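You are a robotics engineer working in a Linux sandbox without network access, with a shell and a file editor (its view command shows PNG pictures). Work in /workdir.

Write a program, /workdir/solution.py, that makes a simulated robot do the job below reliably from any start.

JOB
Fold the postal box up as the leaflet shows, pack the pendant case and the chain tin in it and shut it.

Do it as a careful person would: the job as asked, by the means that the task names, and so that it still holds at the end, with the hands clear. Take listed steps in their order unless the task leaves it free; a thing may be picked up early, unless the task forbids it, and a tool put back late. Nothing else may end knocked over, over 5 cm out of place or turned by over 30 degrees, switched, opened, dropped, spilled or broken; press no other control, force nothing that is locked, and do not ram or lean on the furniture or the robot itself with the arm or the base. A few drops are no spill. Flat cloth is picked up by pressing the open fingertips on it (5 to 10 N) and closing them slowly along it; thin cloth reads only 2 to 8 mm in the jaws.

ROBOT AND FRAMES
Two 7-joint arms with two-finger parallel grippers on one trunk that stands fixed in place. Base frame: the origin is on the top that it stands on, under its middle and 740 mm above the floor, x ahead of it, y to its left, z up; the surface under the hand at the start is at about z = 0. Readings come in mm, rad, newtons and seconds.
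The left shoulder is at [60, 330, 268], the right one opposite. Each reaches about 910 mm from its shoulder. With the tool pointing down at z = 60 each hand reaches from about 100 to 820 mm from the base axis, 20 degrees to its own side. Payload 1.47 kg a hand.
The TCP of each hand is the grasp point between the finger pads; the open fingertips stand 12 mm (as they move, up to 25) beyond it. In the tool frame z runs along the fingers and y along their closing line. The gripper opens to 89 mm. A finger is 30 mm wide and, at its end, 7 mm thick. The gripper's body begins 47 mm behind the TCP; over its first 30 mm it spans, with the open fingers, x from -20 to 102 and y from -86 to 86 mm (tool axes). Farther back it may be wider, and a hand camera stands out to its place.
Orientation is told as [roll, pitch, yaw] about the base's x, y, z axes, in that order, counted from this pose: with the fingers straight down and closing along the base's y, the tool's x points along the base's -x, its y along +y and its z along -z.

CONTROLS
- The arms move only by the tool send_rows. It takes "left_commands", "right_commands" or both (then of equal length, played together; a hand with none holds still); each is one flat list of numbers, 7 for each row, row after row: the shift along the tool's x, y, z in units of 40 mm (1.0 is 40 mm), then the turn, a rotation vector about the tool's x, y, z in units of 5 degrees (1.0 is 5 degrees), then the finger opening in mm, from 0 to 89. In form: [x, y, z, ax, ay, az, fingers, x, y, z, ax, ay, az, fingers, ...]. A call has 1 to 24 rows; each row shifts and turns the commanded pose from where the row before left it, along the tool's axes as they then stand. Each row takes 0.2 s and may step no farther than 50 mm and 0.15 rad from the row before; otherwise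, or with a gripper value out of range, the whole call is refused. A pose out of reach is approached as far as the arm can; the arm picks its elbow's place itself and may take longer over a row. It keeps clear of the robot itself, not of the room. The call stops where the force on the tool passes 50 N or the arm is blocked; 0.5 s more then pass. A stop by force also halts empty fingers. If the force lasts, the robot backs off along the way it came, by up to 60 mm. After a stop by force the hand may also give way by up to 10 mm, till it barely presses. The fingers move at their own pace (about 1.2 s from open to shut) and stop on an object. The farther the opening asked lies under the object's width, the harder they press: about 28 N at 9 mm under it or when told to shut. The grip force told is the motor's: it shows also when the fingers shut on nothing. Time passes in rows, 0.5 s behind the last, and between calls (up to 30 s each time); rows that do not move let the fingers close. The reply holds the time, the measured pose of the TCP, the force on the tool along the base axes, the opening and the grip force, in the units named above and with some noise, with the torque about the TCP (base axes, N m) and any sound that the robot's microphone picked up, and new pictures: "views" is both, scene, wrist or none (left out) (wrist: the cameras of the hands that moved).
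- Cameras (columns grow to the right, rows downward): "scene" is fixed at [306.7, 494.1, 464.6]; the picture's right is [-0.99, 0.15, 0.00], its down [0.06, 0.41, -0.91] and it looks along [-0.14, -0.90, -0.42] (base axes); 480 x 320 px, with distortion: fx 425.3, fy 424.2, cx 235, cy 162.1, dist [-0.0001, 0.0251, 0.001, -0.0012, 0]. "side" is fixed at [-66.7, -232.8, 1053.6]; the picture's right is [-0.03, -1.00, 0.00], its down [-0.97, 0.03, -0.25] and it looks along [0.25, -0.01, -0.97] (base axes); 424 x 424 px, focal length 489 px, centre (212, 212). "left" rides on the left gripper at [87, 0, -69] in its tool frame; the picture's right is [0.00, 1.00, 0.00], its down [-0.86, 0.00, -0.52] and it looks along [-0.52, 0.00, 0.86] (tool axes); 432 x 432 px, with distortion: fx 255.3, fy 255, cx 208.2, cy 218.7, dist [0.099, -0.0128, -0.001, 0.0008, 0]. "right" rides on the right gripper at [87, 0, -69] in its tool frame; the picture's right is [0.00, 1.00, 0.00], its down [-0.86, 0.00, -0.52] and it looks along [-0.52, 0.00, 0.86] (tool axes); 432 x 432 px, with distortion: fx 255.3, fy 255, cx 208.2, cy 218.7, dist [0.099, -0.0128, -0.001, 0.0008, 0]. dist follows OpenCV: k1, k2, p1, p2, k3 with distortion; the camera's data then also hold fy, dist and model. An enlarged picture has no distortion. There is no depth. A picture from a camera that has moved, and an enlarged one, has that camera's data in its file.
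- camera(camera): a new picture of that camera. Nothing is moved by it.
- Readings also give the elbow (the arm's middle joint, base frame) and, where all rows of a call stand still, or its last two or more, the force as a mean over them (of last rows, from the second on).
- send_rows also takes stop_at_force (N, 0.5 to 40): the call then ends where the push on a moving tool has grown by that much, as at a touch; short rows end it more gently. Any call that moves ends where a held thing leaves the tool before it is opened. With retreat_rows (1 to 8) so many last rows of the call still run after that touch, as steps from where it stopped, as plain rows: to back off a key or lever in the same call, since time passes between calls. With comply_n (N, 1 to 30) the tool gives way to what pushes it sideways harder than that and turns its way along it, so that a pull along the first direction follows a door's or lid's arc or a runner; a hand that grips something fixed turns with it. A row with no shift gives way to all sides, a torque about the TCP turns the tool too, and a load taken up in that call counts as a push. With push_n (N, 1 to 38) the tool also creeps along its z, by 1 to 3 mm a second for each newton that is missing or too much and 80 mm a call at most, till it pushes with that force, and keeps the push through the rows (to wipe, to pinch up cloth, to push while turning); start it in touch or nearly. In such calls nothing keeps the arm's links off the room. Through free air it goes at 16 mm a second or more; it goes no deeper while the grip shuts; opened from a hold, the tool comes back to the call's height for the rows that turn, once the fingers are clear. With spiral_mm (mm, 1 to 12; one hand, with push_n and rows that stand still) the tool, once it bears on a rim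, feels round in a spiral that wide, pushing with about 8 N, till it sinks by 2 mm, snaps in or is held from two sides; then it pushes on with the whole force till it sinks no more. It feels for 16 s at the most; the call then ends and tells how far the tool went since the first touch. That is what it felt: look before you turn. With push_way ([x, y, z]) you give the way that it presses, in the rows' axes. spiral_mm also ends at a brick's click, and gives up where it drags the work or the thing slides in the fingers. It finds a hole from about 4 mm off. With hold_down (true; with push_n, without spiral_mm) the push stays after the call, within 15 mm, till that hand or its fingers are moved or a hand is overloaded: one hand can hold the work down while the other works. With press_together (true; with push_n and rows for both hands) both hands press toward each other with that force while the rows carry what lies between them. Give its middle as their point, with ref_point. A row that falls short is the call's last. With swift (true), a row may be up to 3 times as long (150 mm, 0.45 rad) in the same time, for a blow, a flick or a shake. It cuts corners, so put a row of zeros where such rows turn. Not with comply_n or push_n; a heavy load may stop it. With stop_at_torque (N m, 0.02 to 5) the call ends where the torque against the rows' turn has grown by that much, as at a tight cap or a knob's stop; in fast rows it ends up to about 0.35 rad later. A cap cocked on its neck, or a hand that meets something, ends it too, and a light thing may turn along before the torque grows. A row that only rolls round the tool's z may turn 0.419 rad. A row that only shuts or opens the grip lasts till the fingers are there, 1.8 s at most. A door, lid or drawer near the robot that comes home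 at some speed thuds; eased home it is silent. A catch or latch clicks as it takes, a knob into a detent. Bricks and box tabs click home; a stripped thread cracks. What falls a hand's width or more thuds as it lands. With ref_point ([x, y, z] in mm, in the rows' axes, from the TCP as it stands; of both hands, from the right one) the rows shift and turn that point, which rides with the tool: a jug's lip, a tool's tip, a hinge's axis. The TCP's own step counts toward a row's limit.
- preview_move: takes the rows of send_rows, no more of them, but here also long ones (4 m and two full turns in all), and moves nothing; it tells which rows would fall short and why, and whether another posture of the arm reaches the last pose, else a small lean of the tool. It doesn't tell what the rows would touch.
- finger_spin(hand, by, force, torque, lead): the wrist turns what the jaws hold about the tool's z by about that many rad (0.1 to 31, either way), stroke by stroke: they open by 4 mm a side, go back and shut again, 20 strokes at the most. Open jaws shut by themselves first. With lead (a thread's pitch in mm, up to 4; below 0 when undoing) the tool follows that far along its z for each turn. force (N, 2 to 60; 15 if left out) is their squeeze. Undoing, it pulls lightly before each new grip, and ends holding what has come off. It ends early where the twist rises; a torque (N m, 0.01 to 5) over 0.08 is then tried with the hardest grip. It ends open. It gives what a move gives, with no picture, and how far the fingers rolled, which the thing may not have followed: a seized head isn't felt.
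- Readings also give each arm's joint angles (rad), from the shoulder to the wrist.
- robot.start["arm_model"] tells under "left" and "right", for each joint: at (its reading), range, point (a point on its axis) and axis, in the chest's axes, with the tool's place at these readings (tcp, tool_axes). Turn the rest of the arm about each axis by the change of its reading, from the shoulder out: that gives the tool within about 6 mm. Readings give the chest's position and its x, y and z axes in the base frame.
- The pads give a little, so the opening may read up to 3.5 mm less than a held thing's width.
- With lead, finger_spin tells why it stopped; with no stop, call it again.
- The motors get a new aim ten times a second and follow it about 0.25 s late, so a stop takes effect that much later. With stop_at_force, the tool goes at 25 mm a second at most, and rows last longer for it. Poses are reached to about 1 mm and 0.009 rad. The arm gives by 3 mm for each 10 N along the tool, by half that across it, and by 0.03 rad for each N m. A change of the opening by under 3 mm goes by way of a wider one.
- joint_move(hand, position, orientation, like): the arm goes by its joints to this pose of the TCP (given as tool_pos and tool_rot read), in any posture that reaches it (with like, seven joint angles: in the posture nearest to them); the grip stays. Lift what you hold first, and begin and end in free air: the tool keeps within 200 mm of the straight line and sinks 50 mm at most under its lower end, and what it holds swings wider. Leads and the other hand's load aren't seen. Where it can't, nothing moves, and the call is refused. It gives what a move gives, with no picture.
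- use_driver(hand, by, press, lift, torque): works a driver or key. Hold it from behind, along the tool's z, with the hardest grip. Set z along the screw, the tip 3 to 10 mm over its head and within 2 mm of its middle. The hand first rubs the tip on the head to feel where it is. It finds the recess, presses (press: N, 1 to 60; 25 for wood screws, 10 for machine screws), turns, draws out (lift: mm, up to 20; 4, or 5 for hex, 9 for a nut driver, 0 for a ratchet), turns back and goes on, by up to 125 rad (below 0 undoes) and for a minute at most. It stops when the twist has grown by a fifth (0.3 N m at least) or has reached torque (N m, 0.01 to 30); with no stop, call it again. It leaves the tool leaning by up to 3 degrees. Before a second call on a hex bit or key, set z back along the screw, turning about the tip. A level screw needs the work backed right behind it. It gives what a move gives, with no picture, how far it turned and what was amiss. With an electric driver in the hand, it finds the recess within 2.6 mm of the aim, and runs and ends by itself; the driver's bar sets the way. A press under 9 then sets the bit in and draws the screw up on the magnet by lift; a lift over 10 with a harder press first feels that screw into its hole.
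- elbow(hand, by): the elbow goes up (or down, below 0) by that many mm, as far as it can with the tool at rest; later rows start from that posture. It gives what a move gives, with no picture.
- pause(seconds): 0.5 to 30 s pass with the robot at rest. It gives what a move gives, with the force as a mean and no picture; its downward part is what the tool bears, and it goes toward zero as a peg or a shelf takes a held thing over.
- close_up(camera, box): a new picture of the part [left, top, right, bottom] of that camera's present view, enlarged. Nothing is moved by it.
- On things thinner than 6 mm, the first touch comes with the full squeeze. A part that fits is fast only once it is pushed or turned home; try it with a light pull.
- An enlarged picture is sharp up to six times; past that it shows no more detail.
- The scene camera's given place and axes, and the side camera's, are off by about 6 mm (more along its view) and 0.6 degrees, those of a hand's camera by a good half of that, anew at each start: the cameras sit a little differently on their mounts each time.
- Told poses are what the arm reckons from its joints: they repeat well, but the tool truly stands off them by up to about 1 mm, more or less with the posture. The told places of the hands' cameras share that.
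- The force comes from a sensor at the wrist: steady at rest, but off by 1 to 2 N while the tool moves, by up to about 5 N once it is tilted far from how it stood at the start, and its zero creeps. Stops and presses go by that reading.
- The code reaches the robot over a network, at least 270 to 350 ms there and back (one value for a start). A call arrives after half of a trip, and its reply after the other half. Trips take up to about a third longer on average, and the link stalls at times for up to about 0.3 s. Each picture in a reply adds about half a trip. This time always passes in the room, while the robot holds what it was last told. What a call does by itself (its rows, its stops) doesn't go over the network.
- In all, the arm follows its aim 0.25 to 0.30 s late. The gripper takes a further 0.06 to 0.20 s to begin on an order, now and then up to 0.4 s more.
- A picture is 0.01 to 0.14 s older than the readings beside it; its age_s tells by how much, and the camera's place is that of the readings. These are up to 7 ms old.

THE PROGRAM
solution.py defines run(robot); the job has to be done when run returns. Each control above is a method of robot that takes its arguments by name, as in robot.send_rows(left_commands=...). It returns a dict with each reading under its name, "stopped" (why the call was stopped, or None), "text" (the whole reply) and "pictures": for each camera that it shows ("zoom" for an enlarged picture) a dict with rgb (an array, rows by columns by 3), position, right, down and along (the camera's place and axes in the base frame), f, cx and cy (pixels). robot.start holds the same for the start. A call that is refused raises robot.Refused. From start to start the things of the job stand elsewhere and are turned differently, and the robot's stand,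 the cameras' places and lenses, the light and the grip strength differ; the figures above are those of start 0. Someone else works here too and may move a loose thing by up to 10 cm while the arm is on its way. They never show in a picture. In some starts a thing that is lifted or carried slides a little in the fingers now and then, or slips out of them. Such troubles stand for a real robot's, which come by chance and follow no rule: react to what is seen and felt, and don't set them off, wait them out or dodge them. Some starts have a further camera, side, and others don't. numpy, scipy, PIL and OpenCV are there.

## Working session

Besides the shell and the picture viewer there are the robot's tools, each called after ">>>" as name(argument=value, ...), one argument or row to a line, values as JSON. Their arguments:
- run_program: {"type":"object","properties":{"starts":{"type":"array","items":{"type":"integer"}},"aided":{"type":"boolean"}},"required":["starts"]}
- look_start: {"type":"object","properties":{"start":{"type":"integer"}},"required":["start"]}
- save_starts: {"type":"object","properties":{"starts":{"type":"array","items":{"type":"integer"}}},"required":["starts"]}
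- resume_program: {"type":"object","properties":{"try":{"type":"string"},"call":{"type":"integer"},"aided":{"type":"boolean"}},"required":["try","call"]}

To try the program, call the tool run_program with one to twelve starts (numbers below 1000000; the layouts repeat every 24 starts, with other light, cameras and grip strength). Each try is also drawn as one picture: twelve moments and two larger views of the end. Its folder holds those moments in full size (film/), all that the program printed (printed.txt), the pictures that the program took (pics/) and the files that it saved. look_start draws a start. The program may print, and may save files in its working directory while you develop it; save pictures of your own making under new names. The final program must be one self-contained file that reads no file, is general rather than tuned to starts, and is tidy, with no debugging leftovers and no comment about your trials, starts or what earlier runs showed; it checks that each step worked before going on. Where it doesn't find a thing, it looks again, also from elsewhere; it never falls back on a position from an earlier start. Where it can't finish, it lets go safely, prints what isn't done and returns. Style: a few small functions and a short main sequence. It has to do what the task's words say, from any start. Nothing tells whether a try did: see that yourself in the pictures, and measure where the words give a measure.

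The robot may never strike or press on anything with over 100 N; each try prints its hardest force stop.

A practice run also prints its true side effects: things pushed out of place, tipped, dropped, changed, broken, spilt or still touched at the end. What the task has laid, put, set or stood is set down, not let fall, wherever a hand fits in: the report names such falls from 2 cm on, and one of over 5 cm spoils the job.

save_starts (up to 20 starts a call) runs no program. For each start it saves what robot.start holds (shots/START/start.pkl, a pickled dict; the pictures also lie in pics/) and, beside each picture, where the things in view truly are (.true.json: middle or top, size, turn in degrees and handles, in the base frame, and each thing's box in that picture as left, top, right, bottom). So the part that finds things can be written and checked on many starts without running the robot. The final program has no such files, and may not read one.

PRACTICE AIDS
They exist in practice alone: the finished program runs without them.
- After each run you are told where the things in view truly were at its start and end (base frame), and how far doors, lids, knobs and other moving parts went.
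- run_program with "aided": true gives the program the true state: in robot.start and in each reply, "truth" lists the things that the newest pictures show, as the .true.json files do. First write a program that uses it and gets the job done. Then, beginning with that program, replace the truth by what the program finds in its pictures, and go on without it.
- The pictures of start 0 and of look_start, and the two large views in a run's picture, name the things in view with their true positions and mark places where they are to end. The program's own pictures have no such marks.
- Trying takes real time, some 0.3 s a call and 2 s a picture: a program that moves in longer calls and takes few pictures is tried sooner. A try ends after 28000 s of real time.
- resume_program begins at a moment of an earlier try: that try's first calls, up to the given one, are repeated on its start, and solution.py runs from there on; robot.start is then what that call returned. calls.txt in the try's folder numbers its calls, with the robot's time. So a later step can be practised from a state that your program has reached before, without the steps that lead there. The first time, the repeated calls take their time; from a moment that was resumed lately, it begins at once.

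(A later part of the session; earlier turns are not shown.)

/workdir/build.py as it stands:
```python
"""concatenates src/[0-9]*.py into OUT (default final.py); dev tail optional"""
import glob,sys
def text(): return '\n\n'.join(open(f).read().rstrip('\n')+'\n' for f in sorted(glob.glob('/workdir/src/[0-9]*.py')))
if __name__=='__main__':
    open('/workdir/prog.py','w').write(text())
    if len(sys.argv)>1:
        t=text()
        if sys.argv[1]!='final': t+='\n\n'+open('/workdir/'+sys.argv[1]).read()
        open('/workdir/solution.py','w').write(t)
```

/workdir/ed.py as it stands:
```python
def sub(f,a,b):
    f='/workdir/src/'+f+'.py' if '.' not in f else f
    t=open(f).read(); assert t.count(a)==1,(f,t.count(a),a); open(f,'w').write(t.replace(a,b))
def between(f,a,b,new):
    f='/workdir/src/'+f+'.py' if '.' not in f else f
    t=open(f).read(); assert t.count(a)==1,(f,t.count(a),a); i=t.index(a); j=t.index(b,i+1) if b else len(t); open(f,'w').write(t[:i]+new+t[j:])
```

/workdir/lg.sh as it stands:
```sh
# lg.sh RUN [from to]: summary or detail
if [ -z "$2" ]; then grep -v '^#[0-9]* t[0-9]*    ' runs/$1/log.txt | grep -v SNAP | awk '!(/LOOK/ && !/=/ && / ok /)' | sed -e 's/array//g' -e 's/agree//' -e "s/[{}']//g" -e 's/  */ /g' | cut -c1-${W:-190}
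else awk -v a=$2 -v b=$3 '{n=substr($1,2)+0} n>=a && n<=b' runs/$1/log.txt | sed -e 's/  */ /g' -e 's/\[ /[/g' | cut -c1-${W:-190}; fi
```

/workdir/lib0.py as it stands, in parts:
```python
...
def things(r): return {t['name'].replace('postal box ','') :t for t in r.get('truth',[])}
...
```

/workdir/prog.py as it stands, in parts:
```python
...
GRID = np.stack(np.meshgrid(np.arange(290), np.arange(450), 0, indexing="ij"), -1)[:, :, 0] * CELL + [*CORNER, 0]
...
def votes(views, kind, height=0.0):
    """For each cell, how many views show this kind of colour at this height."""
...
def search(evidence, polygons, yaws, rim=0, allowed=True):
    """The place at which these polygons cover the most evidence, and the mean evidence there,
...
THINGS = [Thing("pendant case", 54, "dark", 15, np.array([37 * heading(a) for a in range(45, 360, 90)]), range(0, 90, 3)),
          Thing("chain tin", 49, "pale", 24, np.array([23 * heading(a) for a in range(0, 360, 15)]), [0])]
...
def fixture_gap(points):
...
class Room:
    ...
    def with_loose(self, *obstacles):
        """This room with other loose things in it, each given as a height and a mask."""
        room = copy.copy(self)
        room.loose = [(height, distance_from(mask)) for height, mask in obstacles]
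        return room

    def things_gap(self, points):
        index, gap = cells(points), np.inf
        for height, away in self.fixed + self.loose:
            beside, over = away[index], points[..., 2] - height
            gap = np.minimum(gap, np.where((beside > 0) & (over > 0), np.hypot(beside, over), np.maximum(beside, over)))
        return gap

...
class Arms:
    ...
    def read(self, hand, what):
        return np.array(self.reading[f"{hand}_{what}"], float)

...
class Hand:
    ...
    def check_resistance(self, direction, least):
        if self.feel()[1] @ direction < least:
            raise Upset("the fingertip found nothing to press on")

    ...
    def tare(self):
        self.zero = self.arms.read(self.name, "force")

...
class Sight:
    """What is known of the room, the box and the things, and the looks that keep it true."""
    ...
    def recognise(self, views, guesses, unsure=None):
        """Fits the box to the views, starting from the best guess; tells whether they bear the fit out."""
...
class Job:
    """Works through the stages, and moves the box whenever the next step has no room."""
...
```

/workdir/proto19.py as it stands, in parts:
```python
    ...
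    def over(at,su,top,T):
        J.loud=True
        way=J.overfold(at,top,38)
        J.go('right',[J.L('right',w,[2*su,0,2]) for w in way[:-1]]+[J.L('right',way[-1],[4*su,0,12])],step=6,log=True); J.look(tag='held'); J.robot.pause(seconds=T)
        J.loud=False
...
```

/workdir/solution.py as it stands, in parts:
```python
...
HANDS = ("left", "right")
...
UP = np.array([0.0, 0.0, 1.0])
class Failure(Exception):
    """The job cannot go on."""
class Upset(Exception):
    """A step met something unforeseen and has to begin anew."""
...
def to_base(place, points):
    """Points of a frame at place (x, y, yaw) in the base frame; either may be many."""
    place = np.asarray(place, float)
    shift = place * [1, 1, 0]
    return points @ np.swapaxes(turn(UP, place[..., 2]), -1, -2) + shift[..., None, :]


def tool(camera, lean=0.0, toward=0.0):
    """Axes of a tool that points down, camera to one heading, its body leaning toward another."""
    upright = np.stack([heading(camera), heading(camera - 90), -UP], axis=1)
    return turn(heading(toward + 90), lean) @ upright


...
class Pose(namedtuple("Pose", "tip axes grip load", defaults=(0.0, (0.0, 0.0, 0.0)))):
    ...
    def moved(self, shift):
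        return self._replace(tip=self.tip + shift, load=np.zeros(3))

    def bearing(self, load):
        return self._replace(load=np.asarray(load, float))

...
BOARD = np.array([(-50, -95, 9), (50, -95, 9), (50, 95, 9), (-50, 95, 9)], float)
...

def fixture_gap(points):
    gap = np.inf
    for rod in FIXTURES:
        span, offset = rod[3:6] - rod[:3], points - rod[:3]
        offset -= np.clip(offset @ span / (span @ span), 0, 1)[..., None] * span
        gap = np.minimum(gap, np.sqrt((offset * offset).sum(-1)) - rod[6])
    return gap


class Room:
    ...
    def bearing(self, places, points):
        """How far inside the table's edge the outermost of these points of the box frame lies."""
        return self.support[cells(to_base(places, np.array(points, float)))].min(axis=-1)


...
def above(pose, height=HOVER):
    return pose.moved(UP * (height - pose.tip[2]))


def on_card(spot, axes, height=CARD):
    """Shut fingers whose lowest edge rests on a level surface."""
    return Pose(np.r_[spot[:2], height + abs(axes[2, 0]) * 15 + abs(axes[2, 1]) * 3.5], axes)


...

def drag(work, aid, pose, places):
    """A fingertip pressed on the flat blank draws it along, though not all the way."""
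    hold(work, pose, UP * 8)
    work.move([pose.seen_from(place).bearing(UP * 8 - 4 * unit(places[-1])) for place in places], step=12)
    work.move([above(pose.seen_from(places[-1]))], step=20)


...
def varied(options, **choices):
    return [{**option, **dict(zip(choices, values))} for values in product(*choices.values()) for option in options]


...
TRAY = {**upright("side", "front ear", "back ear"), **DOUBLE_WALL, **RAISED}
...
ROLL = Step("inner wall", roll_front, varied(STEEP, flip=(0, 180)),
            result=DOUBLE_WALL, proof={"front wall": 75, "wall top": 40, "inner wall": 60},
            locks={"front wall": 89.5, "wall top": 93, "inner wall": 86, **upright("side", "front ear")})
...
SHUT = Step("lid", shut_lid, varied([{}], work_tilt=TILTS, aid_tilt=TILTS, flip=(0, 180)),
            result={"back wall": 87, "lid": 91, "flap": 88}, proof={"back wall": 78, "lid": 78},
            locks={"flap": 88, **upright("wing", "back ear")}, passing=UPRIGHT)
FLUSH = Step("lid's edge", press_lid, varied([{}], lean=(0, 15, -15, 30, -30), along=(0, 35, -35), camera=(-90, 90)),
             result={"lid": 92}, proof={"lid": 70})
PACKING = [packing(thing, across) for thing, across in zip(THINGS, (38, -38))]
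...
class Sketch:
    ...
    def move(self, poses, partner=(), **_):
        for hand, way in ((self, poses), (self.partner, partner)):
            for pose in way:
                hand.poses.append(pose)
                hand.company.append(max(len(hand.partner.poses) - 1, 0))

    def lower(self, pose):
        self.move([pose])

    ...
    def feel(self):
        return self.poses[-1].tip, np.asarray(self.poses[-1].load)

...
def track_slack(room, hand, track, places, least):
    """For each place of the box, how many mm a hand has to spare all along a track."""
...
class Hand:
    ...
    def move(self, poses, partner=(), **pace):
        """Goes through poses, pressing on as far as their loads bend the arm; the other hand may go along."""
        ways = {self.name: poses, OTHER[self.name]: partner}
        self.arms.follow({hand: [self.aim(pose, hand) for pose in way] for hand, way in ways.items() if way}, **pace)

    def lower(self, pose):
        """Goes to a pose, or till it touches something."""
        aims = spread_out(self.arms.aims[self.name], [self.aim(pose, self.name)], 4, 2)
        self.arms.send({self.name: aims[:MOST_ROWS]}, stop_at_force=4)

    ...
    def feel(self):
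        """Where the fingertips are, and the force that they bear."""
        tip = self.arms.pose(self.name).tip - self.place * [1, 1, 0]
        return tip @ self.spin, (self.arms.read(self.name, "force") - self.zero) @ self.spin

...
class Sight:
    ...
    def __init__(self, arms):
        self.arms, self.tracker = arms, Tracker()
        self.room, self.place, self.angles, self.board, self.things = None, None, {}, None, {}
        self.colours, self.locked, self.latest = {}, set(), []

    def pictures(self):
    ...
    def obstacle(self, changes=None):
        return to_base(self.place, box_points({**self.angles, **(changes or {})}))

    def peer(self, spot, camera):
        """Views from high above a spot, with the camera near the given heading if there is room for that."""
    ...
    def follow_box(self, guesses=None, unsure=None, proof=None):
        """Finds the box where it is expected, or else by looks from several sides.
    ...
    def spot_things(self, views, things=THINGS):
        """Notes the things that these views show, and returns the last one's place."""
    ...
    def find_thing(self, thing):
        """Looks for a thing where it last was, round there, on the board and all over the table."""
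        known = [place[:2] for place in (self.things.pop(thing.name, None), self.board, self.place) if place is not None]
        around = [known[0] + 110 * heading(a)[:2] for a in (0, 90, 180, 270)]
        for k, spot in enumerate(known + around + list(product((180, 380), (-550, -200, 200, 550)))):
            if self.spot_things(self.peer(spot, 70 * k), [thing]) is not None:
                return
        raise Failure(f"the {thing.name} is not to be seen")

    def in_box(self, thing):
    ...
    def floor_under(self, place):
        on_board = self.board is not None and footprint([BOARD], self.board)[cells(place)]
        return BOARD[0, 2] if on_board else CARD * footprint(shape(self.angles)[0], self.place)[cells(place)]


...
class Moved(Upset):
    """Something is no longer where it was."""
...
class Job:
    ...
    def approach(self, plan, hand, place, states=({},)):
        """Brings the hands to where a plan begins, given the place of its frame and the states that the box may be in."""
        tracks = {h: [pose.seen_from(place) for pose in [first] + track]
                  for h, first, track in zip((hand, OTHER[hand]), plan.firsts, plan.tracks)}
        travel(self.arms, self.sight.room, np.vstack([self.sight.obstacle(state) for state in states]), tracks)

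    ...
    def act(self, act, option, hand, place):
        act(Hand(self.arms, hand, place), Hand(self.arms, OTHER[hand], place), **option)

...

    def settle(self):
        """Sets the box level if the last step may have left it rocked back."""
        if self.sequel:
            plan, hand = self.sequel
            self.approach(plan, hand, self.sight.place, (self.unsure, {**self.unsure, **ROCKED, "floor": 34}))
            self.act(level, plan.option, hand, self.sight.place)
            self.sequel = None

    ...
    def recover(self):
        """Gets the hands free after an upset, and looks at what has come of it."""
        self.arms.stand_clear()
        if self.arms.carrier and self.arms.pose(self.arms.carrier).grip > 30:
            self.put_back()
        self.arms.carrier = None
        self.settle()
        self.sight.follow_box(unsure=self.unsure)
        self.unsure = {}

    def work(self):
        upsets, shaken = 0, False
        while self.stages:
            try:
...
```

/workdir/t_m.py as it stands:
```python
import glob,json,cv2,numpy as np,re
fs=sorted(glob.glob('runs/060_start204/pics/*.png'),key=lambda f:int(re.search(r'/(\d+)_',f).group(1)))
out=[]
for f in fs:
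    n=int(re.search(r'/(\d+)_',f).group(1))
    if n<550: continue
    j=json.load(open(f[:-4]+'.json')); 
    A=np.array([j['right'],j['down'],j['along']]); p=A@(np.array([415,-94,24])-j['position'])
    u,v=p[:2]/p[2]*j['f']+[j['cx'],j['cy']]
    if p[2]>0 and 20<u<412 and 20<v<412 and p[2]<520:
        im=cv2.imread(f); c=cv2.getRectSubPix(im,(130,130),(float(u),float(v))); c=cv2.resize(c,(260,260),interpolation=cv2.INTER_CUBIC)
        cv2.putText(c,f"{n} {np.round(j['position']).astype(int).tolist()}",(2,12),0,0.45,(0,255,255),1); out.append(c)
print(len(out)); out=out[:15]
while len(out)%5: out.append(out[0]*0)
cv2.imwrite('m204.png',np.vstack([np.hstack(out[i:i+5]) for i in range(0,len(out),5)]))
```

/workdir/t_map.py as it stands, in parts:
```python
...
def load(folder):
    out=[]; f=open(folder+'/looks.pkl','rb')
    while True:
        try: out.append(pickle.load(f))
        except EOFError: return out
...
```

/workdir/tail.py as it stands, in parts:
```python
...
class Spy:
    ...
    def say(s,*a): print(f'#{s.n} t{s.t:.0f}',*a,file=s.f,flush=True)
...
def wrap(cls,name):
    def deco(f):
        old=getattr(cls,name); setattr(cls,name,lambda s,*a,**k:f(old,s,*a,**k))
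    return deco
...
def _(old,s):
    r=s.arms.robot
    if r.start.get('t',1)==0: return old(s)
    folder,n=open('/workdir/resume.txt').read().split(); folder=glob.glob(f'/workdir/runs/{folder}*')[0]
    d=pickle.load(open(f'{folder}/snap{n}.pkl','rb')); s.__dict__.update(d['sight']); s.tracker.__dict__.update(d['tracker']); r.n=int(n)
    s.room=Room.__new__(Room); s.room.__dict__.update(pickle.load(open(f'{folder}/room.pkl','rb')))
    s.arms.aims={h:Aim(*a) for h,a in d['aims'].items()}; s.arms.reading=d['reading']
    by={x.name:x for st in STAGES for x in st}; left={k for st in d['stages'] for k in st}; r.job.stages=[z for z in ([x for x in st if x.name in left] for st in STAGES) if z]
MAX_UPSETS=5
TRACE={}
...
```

```bash
cd /workdir; cat runs/060_start204/pics/624_right.json; echo; cat runs/060_start204/pics/565_right.json; echo; python3 -c "
import cv2;print(cv2.imread('runs/060_start204/pics/565_right.png').shape)"; ls runs/060_start204/pics | wc -l
```

```text
{"position": [337.1, -123.7, 324.0], "right": [0.8678, 0.4968, 0.0021], "down": [0.4239, -0.7426, 0.5185], "along": [0.2591, -0.4491, -0.8551], "f": 255.3, "cx": 208.2, "cy": 218.7, "fy": 255.0, "dist": [0.099, -0.0128, -0.001, 0.0008, 0], "model": "radial", "age_s": 0.098}
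{"position": [388.9, -388.8, 343.2], "right": [-0.6767, -0.7362, -0.0018], "down": [-0.6312, 0.5789, 0.5161], "along": [-0.379, 0.3504, -0.8564], "f": 255.3, "cx": 208.2, "cy": 218.7, "fy": 255.0, "dist": [0.099, -0.0128, -0.001, 0.0008, 0], "model": "radial", "age_s": 0.105}
(432, 432, 3)
296
```

```bash
cd /workdir; sed -i "s|r'/(\\\\d+)_'|r'pics/(\\\\d+)_'|g" t_m.py; python3 t_m.py
```

```text
13
```

View /workdir/m204.png

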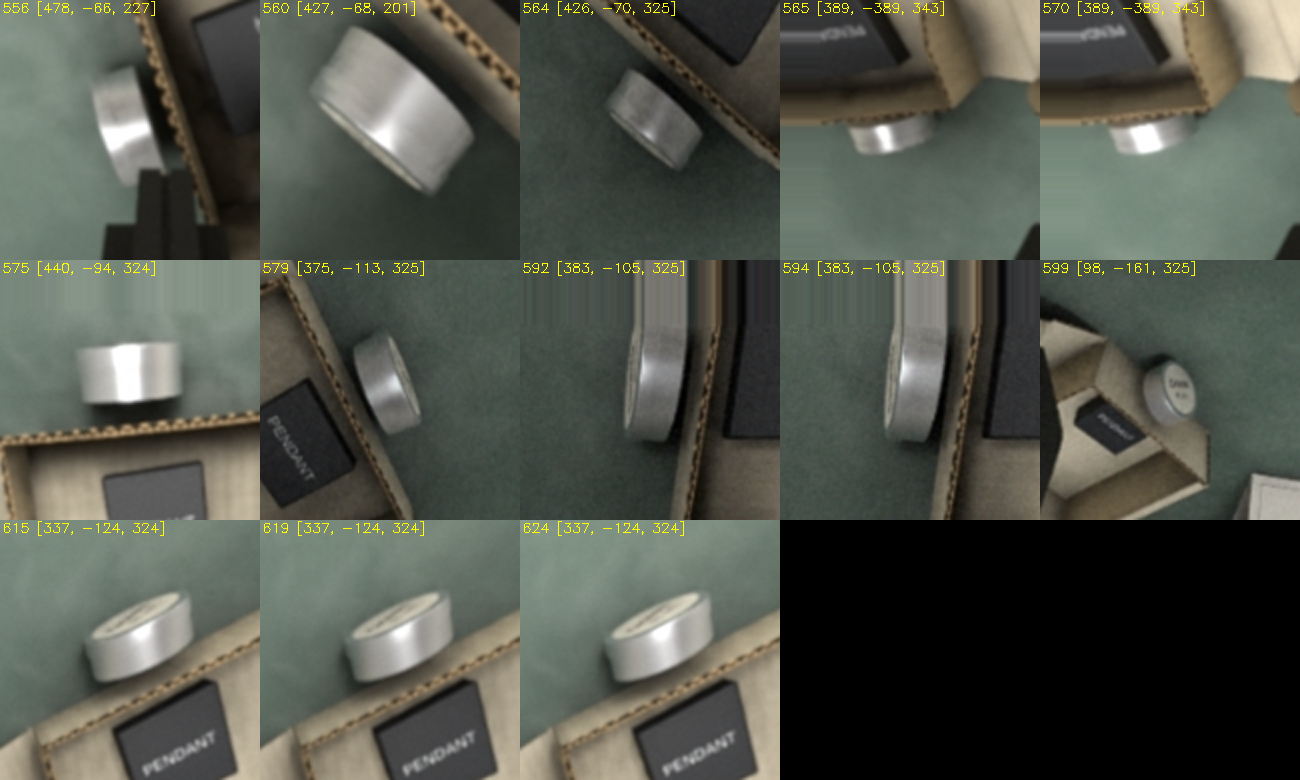

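```bash
cd /workdir; cat > rebuild.py <<'EOF'
# rebuilds what Sight knew from the saved pictures of a clean run
import glob,json,re,cv2,numpy as np
def load_pics(folder):
    out=[]
    for f in glob.glob(f'/workdir/runs/{folder}/pics/*.png'):
        n,cam=re.search(r'pics/(\d+)_(\w+)\.png',f).groups()
        if cam in('left','right'): out.append((int(n),cam,f))
    return sorted(out)
def pic(f):
    j=json.load(open(f[:-4]+'.json')); j['rgb']=cv2.imread(f)[...,::-1].copy(); return j
def resurvey(P,s,folder):
    pics=[p for p in load_pics(folder) if p[0]>0]
    pictures=[(c,pic(f)) for n,c,f in pics[:6]]
    s.colours={h:P['table_colour']([p for o,p in pictures if o==h]) for h in P['HANDS']}
    views=s.views(pictures); guess=P['search_box'](views,{},range(-180,180,5)); assert s.recognise(views,[guess])
    s.board=P['search_board'](views); s.room=P['Room'](views,P['footprint'](P['shape']({})[0],s.place),s.board)
    return pics
EOF
cat > t_e.py <<'EOF'
import sys,time; sys.path.insert(0,'.')
import prog; from prog import *; from rebuild import *
np.set_printoptions(precision=1,suppress=True)
def on_edge(thing):
    return thing._replace(level=thing.width/2,outline=np.array([(-1,-1,0),(1,-1,0),(1,1,0),(-1,1,0)])*[thing.width/2-1,9,0],yaws=range(0,180,6))
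for folder,lo,hi in (('060_start204',565,999),('060_start204',490,545),('060_start200',440,500),('060_start211',440,500)):
    s=Sight(None); pics=resurvey(vars(prog),s,folder)
    sel=[(n,c,f) for n,c,f in pics if lo<=n<=hi]; views=s.views([(c,pic(f)) for n,c,f in sel])
    for thing in THINGS:
        t=on_edge(thing); t0=time.time()
        allowed=(s.room.support>0)&(fixture_gap(GRID)>5)&(s.room.with_loose().things_gap(GRID)>10)
        bare=votes(views,'table',t.level)+votes(views,'wood',t.level)>0
        allowed&=~ndimage.binary_erosion(bare,iterations=2)
        finds=[(*search(votes([v],t.shade,t.level),[t.outline],t.yaws,4,allowed),n) for v,(n,_,_) in zip(views,sel)]
        finds.sort(key=lambda f:-f[1])
        print(folder,lo,thing.name,len(views),f'{time.time()-t0:.0f}s',*[f'{n}:{p}{sc:.2f}' for p,sc,n in finds[:5]])
EOF
python3 build.py; OMP_NUM_THREADS=1 python3 t_e.py; python3 build.py final; md5sum solution.py
```

```text
060_start204 565 pendant case 29 4s 599:[ 468. -128.   42.]0.89 565:[ 460. -136.  114.]0.88 570:[ 460. -132.  108.]0.88 594:[ 464. -128.  144.]0.86 592:[ 464. -128.  144.]0.85
060_start204 565 chain tin 29 4s 565:[412. -88.  54.]0.96 570:[416. -88.  60.]0.95 615:[420. -92.  36.]0.95 624:[420. -92.  54.]0.94 619:[420. -92.  54.]0.93
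060_start204 490 pendant case 19 3s 539:[ 464. -128.   84.]0.80 537:[ 460. -128.   18.]0.79 522:[ 468. -128.  102.]0.79 500:[ 472. -120.  108.]0.78 495:[ 504. -252.  114.]0.78
060_start204 490 chain tin 19 3s 545:[336. -68. 156.]0.87 511:[340. -76.  66.]0.86 537:[336. -72.  66.]0.84 531:[ -12. -332.   96.]0.83 539:[336. -72. 114.]0.83
060_start200 440 pendant case 13 2s 460:[ 52. -28.  90.]0.87 477:[524. -72.  42.]0.85 470:[524. -72.  42.]0.84 483:[332.   8.   0.]0.75 455:[ 296. -104.  108.]0.75
060_start200 440 chain tin 13 2s 455:[268. 104.  24.]0.84 476:[312. 248. 114.]0.84 470:[308. -80. 108.]0.83 477:[308. -84. 108.]0.83 482:[316. 248.   6.]0.82
060_start211 440 pendant case 14 2s 496:[ 156. -480.   60.]0.88 467:[ 152. -484.   60.]0.86 457:[ 156. -480.   54.]0.84 484:[ 312. -212.  144.]0.79 473:[ 152. -484.   54.]0.78
060_start211 440 chain tin 14 2s 457:[288.  16. 156.]0.92 492:[ 476. -180.   78.]0.91 463:[288.  16. 156.]0.88 473:[288.  16. 156.]0.88 467:[288.  16. 156.]0.87
30a44c9786b606fbba2e134996a9fa11  solution.py
```

```bash
cd /workdir; python3 - <<'EOF'
s=open('t_e.py').read()
a=s.index("        bare=votes"); 
s=s[:a]+'''        ev=votes(views,t.shade,t.level)/np.maximum(votes(views,'seen',t.level),4)
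        p,sc=search(ev,[t.outline],t.yaws,4,allowed)
        sh=votes(views,t.shade,t.level); ev2=sh/(sh+3*(votes(views,'table',t.level)+votes(views,'wood',t.level))+0.5*votes(views,'card',t.level)+1.5)
        p2,sc2=search(ev2,[t.outline],t.yaws,4,allowed)
        print(folder,lo,thing.name,len(views),f'{time.time()-t0:.0f}s',p,f'{sc:.2f}',p2,f'{sc2:.2f}')
'''
s=s.replace("('060_start211',440,500))","('060_start211',440,500),('060_start203',480,560),('060_start209',400,480))")
open('t_e.py','w').write(s)
EOF
OMP_NUM_THREADS=1 python3 t_e.py
```

```text
060_start204 565 pendant case 29 1s [ 468. -124.  102.] 0.68 [ 468. -128.   12.] 0.59
060_start204 565 chain tin 29 1s [416. -92.  54.] 0.82 [416. -92.  54.] 0.66
060_start204 490 pendant case 19 1s [ 468. -128.  102.] 0.71 [ 468. -128.  102.] 0.61
060_start204 490 chain tin 19 1s [336. -72. 114.] 0.82 [336. -72.  66.] 0.61
060_start200 440 pendant case 13 1s [ 284. -112.  168.] 0.68 [ 280. -112.  144.] 0.56
060_start200 440 chain tin 13 1s [708. 548. 102.] 0.37 [424. 876.   6.] 0.40
060_start211 440 pendant case 14 1s [60.  8. 84.] 0.76 [60.  8. 84.] 0.62
060_start211 440 chain tin 14 1s [288.  16. 156.] 0.82 [ 104. -264.  138.] 0.54
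060_start203 480 pendant case 18 1s [ 232. -180.  126.] 0.52 [ 228. -176.  126.] 0.39
060_start203 480 chain tin 18 1s [ 148. -196.  114.] 0.43 [ 144. -188.   24.] 0.46
060_start209 400 pendant case 20 1s [  96. -392.   42.] 0.37 [  20. -412.   36.] 0.33
060_start209 400 chain tin 20 1s [512. 224.  90.] 0.50 [ 252. -280.  126.] 0.40
```

```bash
cd /workdir; cp -r src src_060; cat > e1.py <<'EOF'
from ed import *
sub('4_room','''def fixture_gap(points):
''','''def search_on_edge(views, thing, allowed):
    """The place of a thing that stands on its edge, with its faces across y, as all the views together have it; or None."""
    half = thing.width / 2
    share = votes(views, thing.shade, half) / np.maximum(votes(views, "seen", half), 4)
    place, score = search(share, [np.sign(BOARD) * [half - 1, 9, 0]], range(0, 180, 6), 4, allowed)
    return place if score > 0.55 else None


def fixture_gap(points):
''')
sub('5_steps','''def drag(work, aid, pose, places):
''','''def tip_over(work, aid, height, camera, lean):
    """A fingertip on top of a thing that stands on its edge draws it over."""
    pose = on_card((0, 0), tool(camera, lean, camera + 90), height)
    work.move([above(pose)])
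    work.move([pose.moved(UP * 16)], step=20)
    work.lower(pose.moved(-10 * UP))
    excess = work.feel()[0][2] - pose.tip[2]
    if abs(excess) > 7:
        raise Upset("the fingertip found nothing to press on")
    arc = [pose.moved([0, way, excess + rise]) for way, rise in ((0, 0), (16, 1), (28, -1), (36, -6))]
    work.move([point.bearing(UP * 5) for point in arc], step=3)
    work.move([above(arc[-1])], step=20)


def drag(work, aid, pose, places):
''')
sub('9_job','''        self.colours, self.locked, self.latest = {}, set(), []
''','''        self.colours, self.locked, self.latest, self.on_edge = {}, set(), [], None
''')
sub('9_job','''        for k, spot in enumerate(known + around + list(product((180, 380), (-550, -200, 200, 550)))):
            if self.spot_things(self.peer(spot, 70 * k), [thing]) is not None:
                return
        raise Failure(f"the {thing.name} is not to be seen")
''','''        views = []
        for k, spot in enumerate(known + around + list(product((180, 380), (-550, -200, 200, 550)))):
            views += self.peer(spot, 70 * k)
            if self.spot_things(views[-len(HANDS):], [thing]) is not None:
                return
        free = (self.room.support > 0) & (self.room.with_loose().things_gap(GRID) > 10) & (fixture_gap(GRID) > 35)
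        place = search_on_edge(views, thing, free)
        if place is None:
            raise Failure(f"the {thing.name} is not to be seen")
        self.on_edge = thing, place
        raise Moved(f"the {thing.name} stands on its edge")
''')
sub('9_job','''    def settle(self):
''','''    def lay_flat(self, thing, place):
        """Tips a thing that has landed on its edge over, to the side where the box leaves it more room."""
        sight = self.sight
        sight.on_edge = None
        place = max(place, place + UP * 180,
                    key=lambda way: np.linalg.norm(sight.obstacle() - to_base(way, np.array([[0, 40, 25]])), axis=1).min())
        options = varied([dict(height=sight.floor_under(place) + thing.width)], camera=(0, 180), lean=(0, 15, -15))
        ways = [(min(track_slack(sight.room, hand, plan.tracks[0], place[None], 0)[0], 20), plan, hand)
                for plan, hand in product((draft(tip_over, option) for option in options), HANDS)]
        slack, plan, hand = max(ways, key=lambda way: way[0])
        if slack < 3:
            raise Failure(f"the {thing.name} is out of reach")
        self.approach(plan, hand, place)
        self.act(tip_over, plan.option, hand, place)
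        sight.things[thing.name] = place
        sight.find_thing(thing)

    def settle(self):
''')
sub('9_job','''        self.sight.follow_box(unsure=self.unsure)
        self.unsure = {}

''','''        self.sight.follow_box(unsure=self.unsure)
        self.unsure = {}
        if self.sight.on_edge:
            self.lay_flat(*self.sight.on_edge)

''')
EOF
python3 e1.py
python3 - <<'EOF'
s=open('/workdir/tail.py').read()
if 'REBUILD' not in s:
    s=s.replace("""    folder,n=open('/workdir/resume.txt').read().split(); folder=""","""    if open('/workdir/resume.txt').read().startswith('REBUILD'):
        sys.path.insert(0,'/workdir'); import rebuild
        rebuild.resurvey(globals(),s,'060_start204'); r.n=507
        s.place=np.array([508.,-149,145]); s.angles={**TRAY,**ROLL.locks,'left wing':96,'right wing':96,'flap':45,'back wall':28,'lid':5,'left back ear':85,'right back ear':85}
        s.locked={*ROLL.locks,'flap'}; s.things={'chain tin':np.array([336.,-72,0])}; s.arms.aims={h:a._replace(grip=0) if a.grip<5 else a for h,a in s.arms.aims.items()}
        r.job.stages=[[PACKING[1]],[SHUT],[FLUSH]]; s.follow_box(); return
    folder,n=open('/workdir/resume.txt').read().split(); folder=""")
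    open('/workdir/tail.py','w').write(s)
EOF
echo "REBUILD x" > resume.txt; python3 build.py tail.py; sed -n '503,509p' runs/060_start204/calls.txt; python3 -c "import ast;ast.parse(open('solution.py').read())"; awk 'length>126' src/*.py
```

```text
503 1052.9 s send_rows
504 1056.1 s joint_move
505 1057.8 s send_rows
506 1058.2 s camera
507 1058.7 s camera
508 1062.3 s joint_move
509 1064.8 s send_rows
```

>>> resume_program(
  try="060_start204",
  call=505,
)

```text
start 204: the program ran to its end; ended at 2191 s after 724 calls; force stops 0; side effects: none; picture: runs/061_start204/film.png
truly, at the start (base frame, mm): postal box middle [132.0, 172.0, 2.0], turned -98.0 degrees; pendant case middle [241.0, -149.0, 19.0], turned -75.0 degrees; postal box inside top [134.0, 172.0, 3.0], turned -98.0 degrees; chain tin middle [150.0, -173.0, 18.0], turned -75.0 degrees; postal box left lid wing middle [337.0, 244.0, 2.0], turned to 0.0 degrees (shut 90.0, open 0.0); postal box leaflet middle [587.0, 235.0, 133.0], turned -84.0 degrees; postal box left back ear middle [244.0, 269.0, 2.0], turned to 0.0 degrees (shut 90.0, open 0.0); postal box right lid wing middle [308.0, 44.0, 2.0], turned to 0.0 degrees (shut 90.0, open 0.0); postal box lid flap middle [406.0, 132.0, 2.0], turned to 0.0 degrees (shut 90.0, open 0.0); postal box lid middle [319.0, 145.0, 2.0], turned to 0.0 degrees (shut 90.0, open 0.0); postal box back wall middle [228.0, 158.0, 2.0], turned to -0.0 degrees (shut 90.0, open 0.0); postal box left side middle [149.0, 283.0, 2.0], turned to -0.0 degrees (shut 90.0, open 0.0); order board middle [195.0, -161.0, 5.0], turned -75.0 degrees; postal box right back ear middle [211.0, 47.0, 2.0], turned to 0.0 degrees (shut 90.0, open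 0.0)
truly, at the end (base frame, mm): postal box middle [508.0, -149.0, 2.0], turned 145.0 degrees; pendant case middle [473.0, -126.0, 13.0], turned 58.0 degrees; postal box inside top [507.0, -151.0, 3.0], turned 145.0 degrees; chain tin middle [415.0, -94.0, 24.0], turned 57.0 degrees; postal box right lid wing middle [348.0, -238.0, 80.0], turned to 95.5 degrees (shut 90.0, open 0.0); postal box lid flap middle [375.0, -339.0, 120.0], turned to 44.9 degrees (shut 90.0, open 0.0); postal box lid middle [410.0, -291.0, 62.0], turned to 5.4 degrees (shut 90.0, open 0.0); postal box right back ear middle [420.0, -174.0, 27.0], turned to 86.0 degrees (shut 90.0, open 0.0); postal box left lid wing middle [479.0, -330.0, 80.0], turned to 96.9 degrees (shut 90.0, open 0.0); postal box back wall middle [454.0, -227.0, 14.0], turned to 28.2 degrees (shut 90.0, open 0.0); postal box right side middle [437.0, -100.0, 27.0], turned to 89.9 degrees (shut 90.0, open 0.0); postal box left back ear middle [515.0, -241.0, 27.0], turned to 84.4 degrees (shut 90.0, open 0.0); postal box wall top middle [547.0, -93.0, 52.0], turned to 92.9 degrees (shut 90.0, open 0.0); postal box right front ear middle [500.0, -60.0, 27.0], turned to 89.6 degrees (shut 90.0, open 0.0); postal box inner wall middle [545.0, -96.0, 27.0], turned to 86.2 degrees (shut 90.0, open 0.0); postal box left side middle [579.0, -199.0, 27.0], turned to 89.8 degrees (shut 90.0, open 0.0)
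truly, parts that move: postal box left lid wing turns from 90 (shut) to 0 (open) degrees: 0 at the start, 0 to 170.3 on the way, 96.9 at the end; postal box left back ear turns from 90 (shut) to 0 (open) degrees: 0 at the start, -59.4 to 163.9 on the way, 84.4 at the end; postal box right lid wing turns from 90 (shut) to 0 (open) degrees: 0 at the start, 0 to 167.7 on the way, 95.5 at the end; postal box lid flap turns from 90 (shut) to 0 (open) degrees: 0 at the start, -4.1 to 91.3 on the way, 44.9 at the end; postal box lid turns from 90 (shut) to 0 (open) degrees: 0 at the start, -0.1 to 23.6 on the way, 5.4 at the end; postal box back wall turns from 90 (shut) to 0 (open) degrees: -0 at the start, -0.9 to 75.3 on the way, 28.2 at the end; postal box left side turns from 90 (shut) to 0 (open) degrees: -0 at the start, -0 to 155 on the way, 89.8 at the end; postal box right back ear turns from 90 (shut) to 0 (open) degrees: 0 at the start, -55.4 to 167.5 on the way, 86 at the end
anew: the chain tin stands on its edge
anew: the fingertip found nothing to press on
anew: the chain tin stands on its edge
anew: the fingertip found nothing to press on
anew: the chain tin stands on its edge
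anew: the fingertip found nothing to press on
anew: the chain tin stands on its edge
anew: the fingertip found nothing to press on
anew: the chain tin stands on its edge
anew: the fingertip found nothing to press on
anew: the chain tin stands on its edge
anew: the fingertip found nothing to press on
anew: the chain tin stands on its edge
anew: the fingertip found nothing to press on
anew: the chain tin stands on its edge
giving up, too much has gone wrong; not done: chain tin, lid, lid's edge
```

```bash
cd /workdir; grep -n -A5 "ACT tip_over" runs/061_start204/log.txt | cut -c1-170 | head -24; sed -n 1,12p runs/061_start204/log.txt | cut -c1-150
```

```text
#0 t1058 LOOK 6 ok [131.6 169.9 -98.1] err  agree 468 32 
#509 t1058 LOOK 2 ok [ 507.3 -149.9  145.1] err  agree 50 0 
#509 t1058 SNAP ['chain tin']
#510 t1064    jo r [184.7  34.1 108.7] F[ 0.5 -0.3  0.6] g0.0 e95  
#511 t1066    se r [184.5  34.1 114.9] F[ 0.7 -0.3  0.3] g72.5 e1  
#513 t1066 SPOT ('chain tin', array([336., -72.,   0.]), None, None) last None
#514 t1069    jo r [ 46.3 252.8 256.9] F[ 0.8 -0.6  0.6] g72.5 e295  
#515 t1073    jo l [184.5  34.2 239.5] F[-0.2  0.2 -0.4] g79.7 e225  
#516 t1074    se l [185.   34.3 239.6] F[ 0.1 -0.  -1. ] g79.7 e0  
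#518 t1074 SPOT ('chain tin', None, None, None) last None
#519 t1078    jo l [249.9 187.1 239.7] F[ 0.1 -0.1 -1.3] g79.7 e166  
#520 t1079    se l [249.5 186.7 239.8] F[ 0.1 -0.2 -1.1] g79.7 e0  
```

```bash
cd /workdir; grep -n -B4 -A7 "ACT" runs/061_start204/log.txt | cut -c1-170 | head -40;  grep -n "!!" runs/061_start204/log.txt | head -4
```

```text
54:#575 t1154 !! Moved the chain tin stands on its edge
125:#665 t1295 !! Moved the chain tin stands on its edge
196:#755 t1437 !! Moved the chain tin stands on its edge
267:#845 t1578 !! Moved the chain tin stands on its edge
```

```bash
cd /workdir; cat > e1.py <<'EOF'
from ed import *
between('5_steps','def tip_over(','def drag(','''def tip_over(work, aid, height, camera, lean):
    """A fingertip on top of a thing that stands on its edge draws it over."""
    pose = on_card((0, 0), tool(camera, lean, camera + 90), height)
    work.move([above(pose)])
    work.move([pose.moved(UP * 16)], step=20)
    work.tare()
    work.lower(pose.moved(-8 * UP))
    excess = work.feel()[0][2] - pose.tip[2]
    arc = [pose.moved([0, way, excess + rise]) for way, rise in ((0, 0), (16, 1), (28, -1), (36, -6))]
    work.move([arc[0].bearing(UP * 6)], step=3)
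    work.check_resistance(UP, 1.5)
    work.move([point.bearing(UP * 5) for point in arc[1:]], step=3)
    work.move([above(arc[-1])], step=20)


''')
EOF
python3 e1.py; sed -n '/^def tip_over/,/^def nudge/p' src/5_steps.py
python3 - <<'EOF'
s=open('/workdir/tail.py').read()
if 'lay_flat' not in s:
    s=s.replace("MAX_UPSETS=5","""@wrap(Job,'lay_flat')
def _(old,s,*a):
    try: old(s,*a)
    except Upset as e:
        s.arms.robot.say('!! lay_flat',e); raise Failure('dev limit')
MAX_UPSETS=5""")
    open('/workdir/tail.py','w').write(s)
EOF
python3 build.py; OMP_NUM_THREADS=1 python3 - <<'EOF'
import prog; from prog import *; from rebuild import *
s=Sight(None); resurvey(vars(prog),s,'060_start204')
s.place=np.array([508.,-149,145]); s.angles={**TRAY,'left wing':96,'right wing':96,'flap':45,'back wall':28,'lid':5}
j=Job.__new__(Job); j.sight=s
j.approach=lambda *a:print('approach',a[1:]); j.act=lambda *a:print('act',a[1:]); s.find_thing=lambda t:print('find')
j.lay_flat(THINGS[1],np.array([416.,-92,54]))
EOF
python3 build.py tail.py
```

```text
def tip_over(work, aid, height, camera, lean):
    """A fingertip on top of a thing that stands on its edge draws it over."""
    pose = on_card((0, 0), tool(camera, lean, camera + 90), height)
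    work.move([above(pose)])
    work.move([pose.moved(UP * 16)], step=20)
    work.tare()
    work.lower(pose.moved(-8 * UP))
    excess = work.feel()[0][2] - pose.tip[2]
    arc = [pose.moved([0, way, excess + rise]) for way, rise in ((0, 0), (16, 1), (28, -1), (36, -6))]
    work.move([arc[0].bearing(UP * 6)], step=3)
    work.check_resistance(UP, 1.5)
    work.move([point.bearing(UP * 5) for point in arc[1:]], step=3)
    work.move([above(arc[-1])], step=20)


def drag(work, aid, pose, places):
    """A fingertip pressed on the flat blank draws it along, though not all the way."""
    hold(work, pose, UP * 8)
    work.move([pose.seen_from(place).bearing(UP * 8 - 4 * unit(places[-1])) for place in places], step=12)
    work.move([above(pose.seen_from(places[-1]))], step=20)


def nudge(work, aid, pose, places):
approach ('left', array([416., -92.,  54.]))
act ({'height': np.float64(49.0), 'camera': 0, 'lean': 0}, 'left', array([416., -92.,  54.]))
find
```

>>> resume_program(
  try="060_start204",
  call=505,
)

```text
start 204: the program ran to its end; ended at 1359 s after 171 calls; force stops 0; side effects: none; picture: runs/062_start204/film.png
truly, at the start (base frame, mm): postal box middle [132.0, 172.0, 2.0], turned -98.0 degrees; pendant case middle [241.0, -149.0, 19.0], turned -75.0 degrees; postal box inside top [134.0, 172.0, 3.0], turned -98.0 degrees; chain tin middle [150.0, -173.0, 18.0], turned -75.0 degrees; postal box left lid wing middle [337.0, 244.0, 2.0], turned to 0.0 degrees (shut 90.0, open 0.0); postal box leaflet middle [587.0, 235.0, 133.0], turned -84.0 degrees; postal box left back ear middle [244.0, 269.0, 2.0], turned to 0.0 degrees (shut 90.0, open 0.0); postal box right lid wing middle [308.0, 44.0, 2.0], turned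 to 0.0 degrees (shut 90.0, open 0.0); postal box lid flap middle [406.0, 132.0, 2.0], turned to 0.0 degrees (shut 90.0, open 0.0); postal box lid middle [319.0, 145.0, 2.0], turned to 0.0 degrees (shut 90.0, open 0.0); postal box back wall middle [228.0, 158.0, 2.0], turned to -0.0 degrees (shut 90.0, open 0.0); postal box left side middle [149.0, 283.0, 2.0], turned to -0.0 degrees (shut 90.0, open 0.0); order board middle [195.0, -161.0, 5.0], turned -75.0 degrees; postal box right back ear middle [211.0, 47.0, 2.0], turned to 0.0 degrees (shut 90.0, open 0.0)
truly, at the end (base frame, mm): postal box middle [385.0, 18.0, 2.0], turned -169.0 degrees; pendant case middle [344.0, 10.0, 13.0], turned 103.0 degrees; postal box inside top [386.0, 17.0, 3.0], turned -169.0 degrees; chain tin middle [427.0, 25.0, 12.0], turned 26.0 degrees; postal box wall top middle [373.0, 86.0, 52.0], turned to 91.4 degrees (shut 90.0, open 0.0); postal box lid middle [387.0, 12.0, 52.0], turned to 92.6 degrees (shut 90.0, open 0.0); postal box lid flap middle [374.0, 78.0, 31.0], turned to 87.1 degrees (shut 90.0, open 0.0); postal box inner wall middle [374.0, 82.0, 27.0], turned to 87.8 degrees (shut 90.0, open 0.0); postal box front wall middle [372.0, 89.0, 27.0], turned to 89.4 degrees (shut 90.0, open 0.0); postal box left lid wing middle [465.0, 29.0, 33.0], turned to 96.3 degrees (shut 90.0, open 0.0); postal box right lid wing middle [307.0, 0.0, 33.0], turned to 95.1 degrees (shut 90.0, open 0.0); postal box left side middle [471.0, 34.0, 27.0], turned to 89.6 degrees (shut 90.0, open 0.0); postal box right side middle [300.0, 3.0, 27.0], turned to 89.9 degrees (shut 90.0, open 0.0); postal box back wall middle [399.0, -53.0, 27.0], turned to 87.6 degrees (shut 90.0, open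 0.0); postal box left back ear middle [455.0, -38.0, 27.0], turned to 89.4 degrees (shut 90.0, open 0.0); postal box leaflet middle [587.0, 235.0, 133.0], turned -84.0 degrees
truly, parts that move: postal box left lid wing turns from 90 (shut) to 0 (open) degrees: 0 at the start, 0 to 96.9 on the way, 96.3 at the end; postal box left back ear turns from 90 (shut) to 0 (open) degrees: 0 at the start, 0 to 90 on the way, 89.4 at the end; postal box right lid wing turns from 90 (shut) to 0 (open) degrees: 0 at the start, 0 to 95.5 on the way, 95.1 at the end; postal box lid flap turns from 90 (shut) to 0 (open) degrees: 0 at the start, 0 to 104.5 on the way, 87.1 at the end; postal box lid turns from 90 (shut) to 0 (open) degrees: 0 at the start, 0 to 92.6 on the way, 92.6 at the end; postal box back wall turns from 90 (shut) to 0 (open) degrees: -0 at the start, -0 to 90.5 on the way, 87.6 at the end; postal box left side turns from 90 (shut) to 0 (open) degrees: -0 at the start, -0 to 89.8 on the way, 89.6 at the end; postal box right back ear turns from 90 (shut) to 0 (open) degrees: 0 at the start, 0 to 90 on the way, 89.5 at the end
anew: the chain tin has been moved
anew: the chain tin stands on its edge
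```

```bash
cd /workdir; grep -A16 "ACT tip_over" runs/062_start204/log.txt | cut -c1-150; ./lg.sh 062_start204 | tail -14 | cut -c1-150; ls runs/062_start204/pics | sort -n | grep png | tail -40 | tr '\n' ' '
```

```text
#592 t1198 ACT tip_over {} left {'height': np.float64(49.0), 'camera': 0, 'lean': 0}
#593 t1199    se l [108.2   7.6 115. ] F[ 0.  -0.2 -0.7] g0.0 e0  
#594 t1201    se l [108.6   7.5  64.6] F[-0.2 -0.3 -0.6] g0.0 e1  
#595 t1203    se l [107.4   7.7  47.9] F[-0.  -0.1 -0.1] g0.0 e7 STOP stopped in row 6 (left hand): the force on the tool changed by as much as was as
#595 t1203       AT l tcp[416.5, -92.2, 72.5] rot[0.0, -0.003, -2.203] q[0.852, 0.468, 0.019, 1.887, -0.009, 0.787, 1.813] r tcp[325.5, -328.6, 274.1]
#596 t1204    se l [108.3   7.9  47.7] F[-0.1  0.   4.8] g0.0 e4  
#597 t1208    se l [145.3   6.3  38.6] F[-0.  -0.1 -1. ] g0.0 e0  
#598 t1210    se l [144.    7.4 116.2] F[-0.1 -0.1 -0.9] g0.0 e1  
#599 t1212    jo l [107.7   7.5 230.9] F[-0.1 -0.2 -0.9] g0.0 e121  
#600 t1214    se l [107.8   7.5 239.9] F[ 0.1 -0.3 -0.8] g80.4 e0  
#602 t1214 SPOT ('chain tin', array([400., -88.,   0.]), None, None) last [400. -88.   0.]
#602 t1214 SNAP ['chain tin']
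#603 t1219    se r [ 47.1 254.7 256.2] F[ 0.4 -0.4  0.4] g72.5 e1  
#604 t1221    jo l [402.3 -22.5 259.1] F[-0.2 -0.4 -0.6] g80.4 e297  
#605 t1223    jo r [124.6  13.6 114.5] F[ 0.7 -0.3  0.4] g72.5 e290  
#606 t1224    se r [124.3  13.6 115.3] F[ 0.3 -0.5  0.7] g72.5 e0  
#608 t1224 SPOT ('chain tin', array([392., -84.,   0.]), None, None) last [392. -84.   0.]
#580 t1173 SPOT (chain tin, None, None, None) last None
#585 t1179 SPOT (chain tin, None, None, None) last None
#585 t1179 !! Moved the chain tin stands on its edge
#592 t1198 ACT tip_over left height: np.float64(49.0), camera: 0, lean: 0
#602 t1214 SPOT (chain tin, ([400., -88., 0.]), None, None) last [400. -88. 0.]
#608 t1224 SPOT (chain tin, ([392., -84., 0.]), None, None) last [392. -84. 0.]
#608 t1224 ACT pick_up right width: 49, floor: np.float64(0.0), lean: 12, camera: 150
#617 t1238 ACT set_down right spot: (-38, 2), floor: 3.0, width: 49, lean: 12, camera: 0
#624 t1249 SPOT (chain tin, ([ 540., -168., 0.]), None, None) last [ 540. -168. 0.]
#629 t1266 ACT slide right pose: ([ 0. , -68.2, 28. ]), places: ([192.7, -60.7, 45.1])
#645 t1295 ACT shut_lid right work_tilt: 0, aid_tilt: 0, flip: 180
#667 t1341 LOOK 2 ok [387.7 16.4 190.6] err 228 1 bw=88/nan lid=89/nan flap=88/nan
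#671 t1347 ACT press_lid left lean: 0, along: 0, camera: -90
#677 t1356 LOOK 2 ok [386.2 17.4 191.1] err 86 0 lid=92/nan
603_left.png 604_right.png 605_left.png 606_right.png 610_left.png 611_right.png 614_left.png 615_right.png 618_left.png 619_right.png 620_left.png 621_right.png 625_left.png 626_right.png 630_left.png 631_right.png 635_left.png 636_right.png 637_left.png 638_right.png 652_left.png 653_right.png 658_left.png 659_right.png 668_left.png 669_right.png 675_left.png 676_right.png 680_left.png 681_right.png 690_left.png 691_right.png 696_left.png 697_right.png 719_left.png 720_right.png 723_left.png 724_right.png 729_left.png 730_right.png 
```

View /workdir/runs/062_start204/film.png

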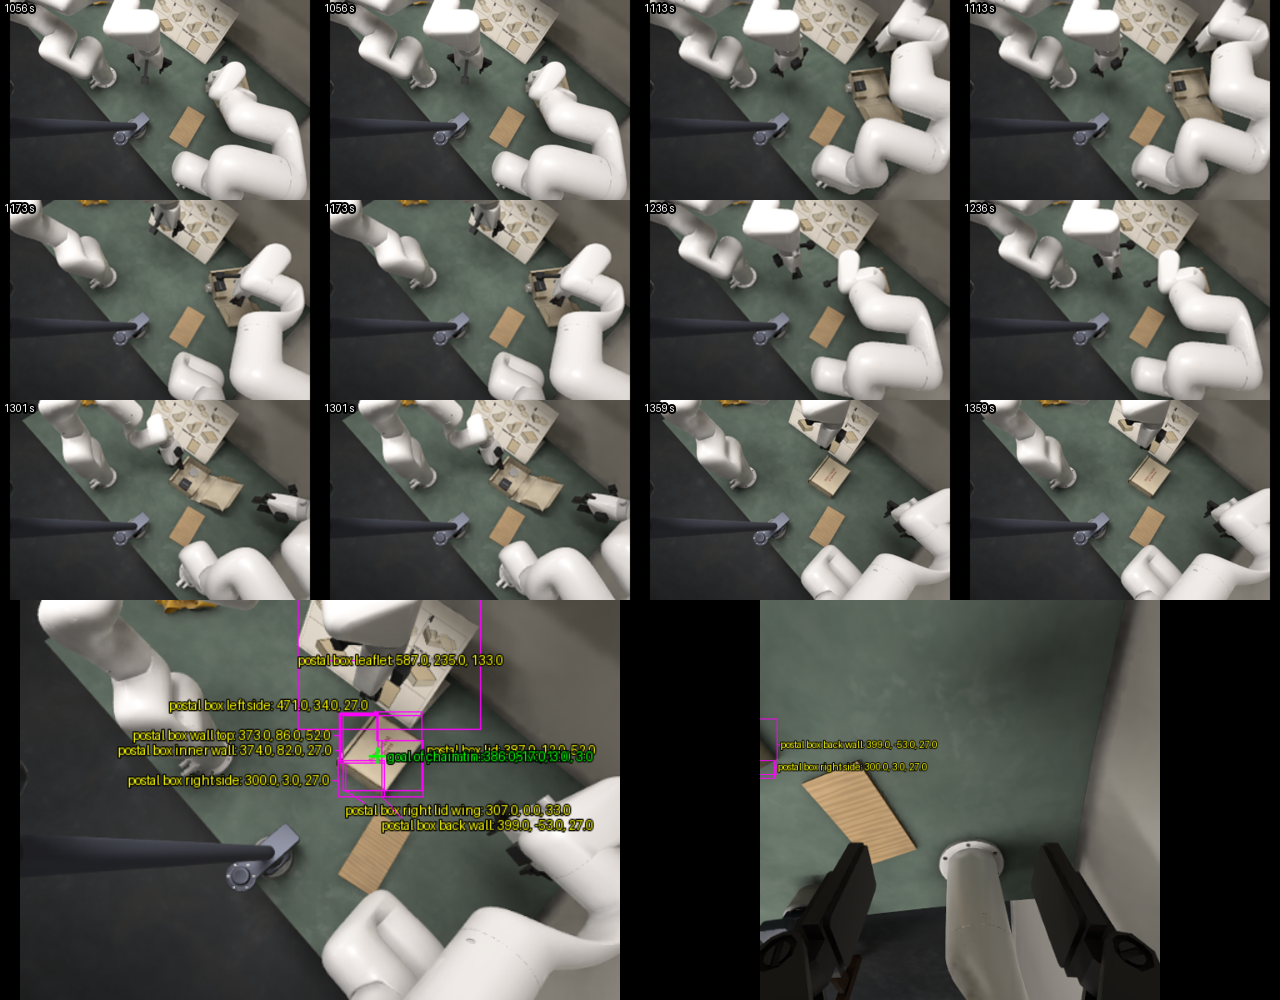

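```bash
cd /workdir; cat > t_in.py <<'EOF'
# for each run: the last hand picture that shows the inside of the box before the lid goes on, and the end picture
import sys,glob,cv2,numpy as np
out=[]
for r in sys.argv[1:]:
    fs=sorted(glob.glob(f'runs/{r}/film/*.png'))
    out.append(np.hstack([cv2.resize(cv2.imread(f),(420,280)) for f in fs[-3:]]))
    cv2.putText(out[-1],r,(4,270),0,0.6,(0,255,255),1)
cv2.imwrite('m_in.png',np.vstack(out))
EOF
python3 t_in.py 060_start208 060_start209; python3 build.py final; cp solution.py final_c.py; md5sum solution.py; diff final_b.py final_c.py | grep -c '^[<>]'
```

```text
ed6a2141c0a5e55760076c2d7f2fa209  solution.py
55
```

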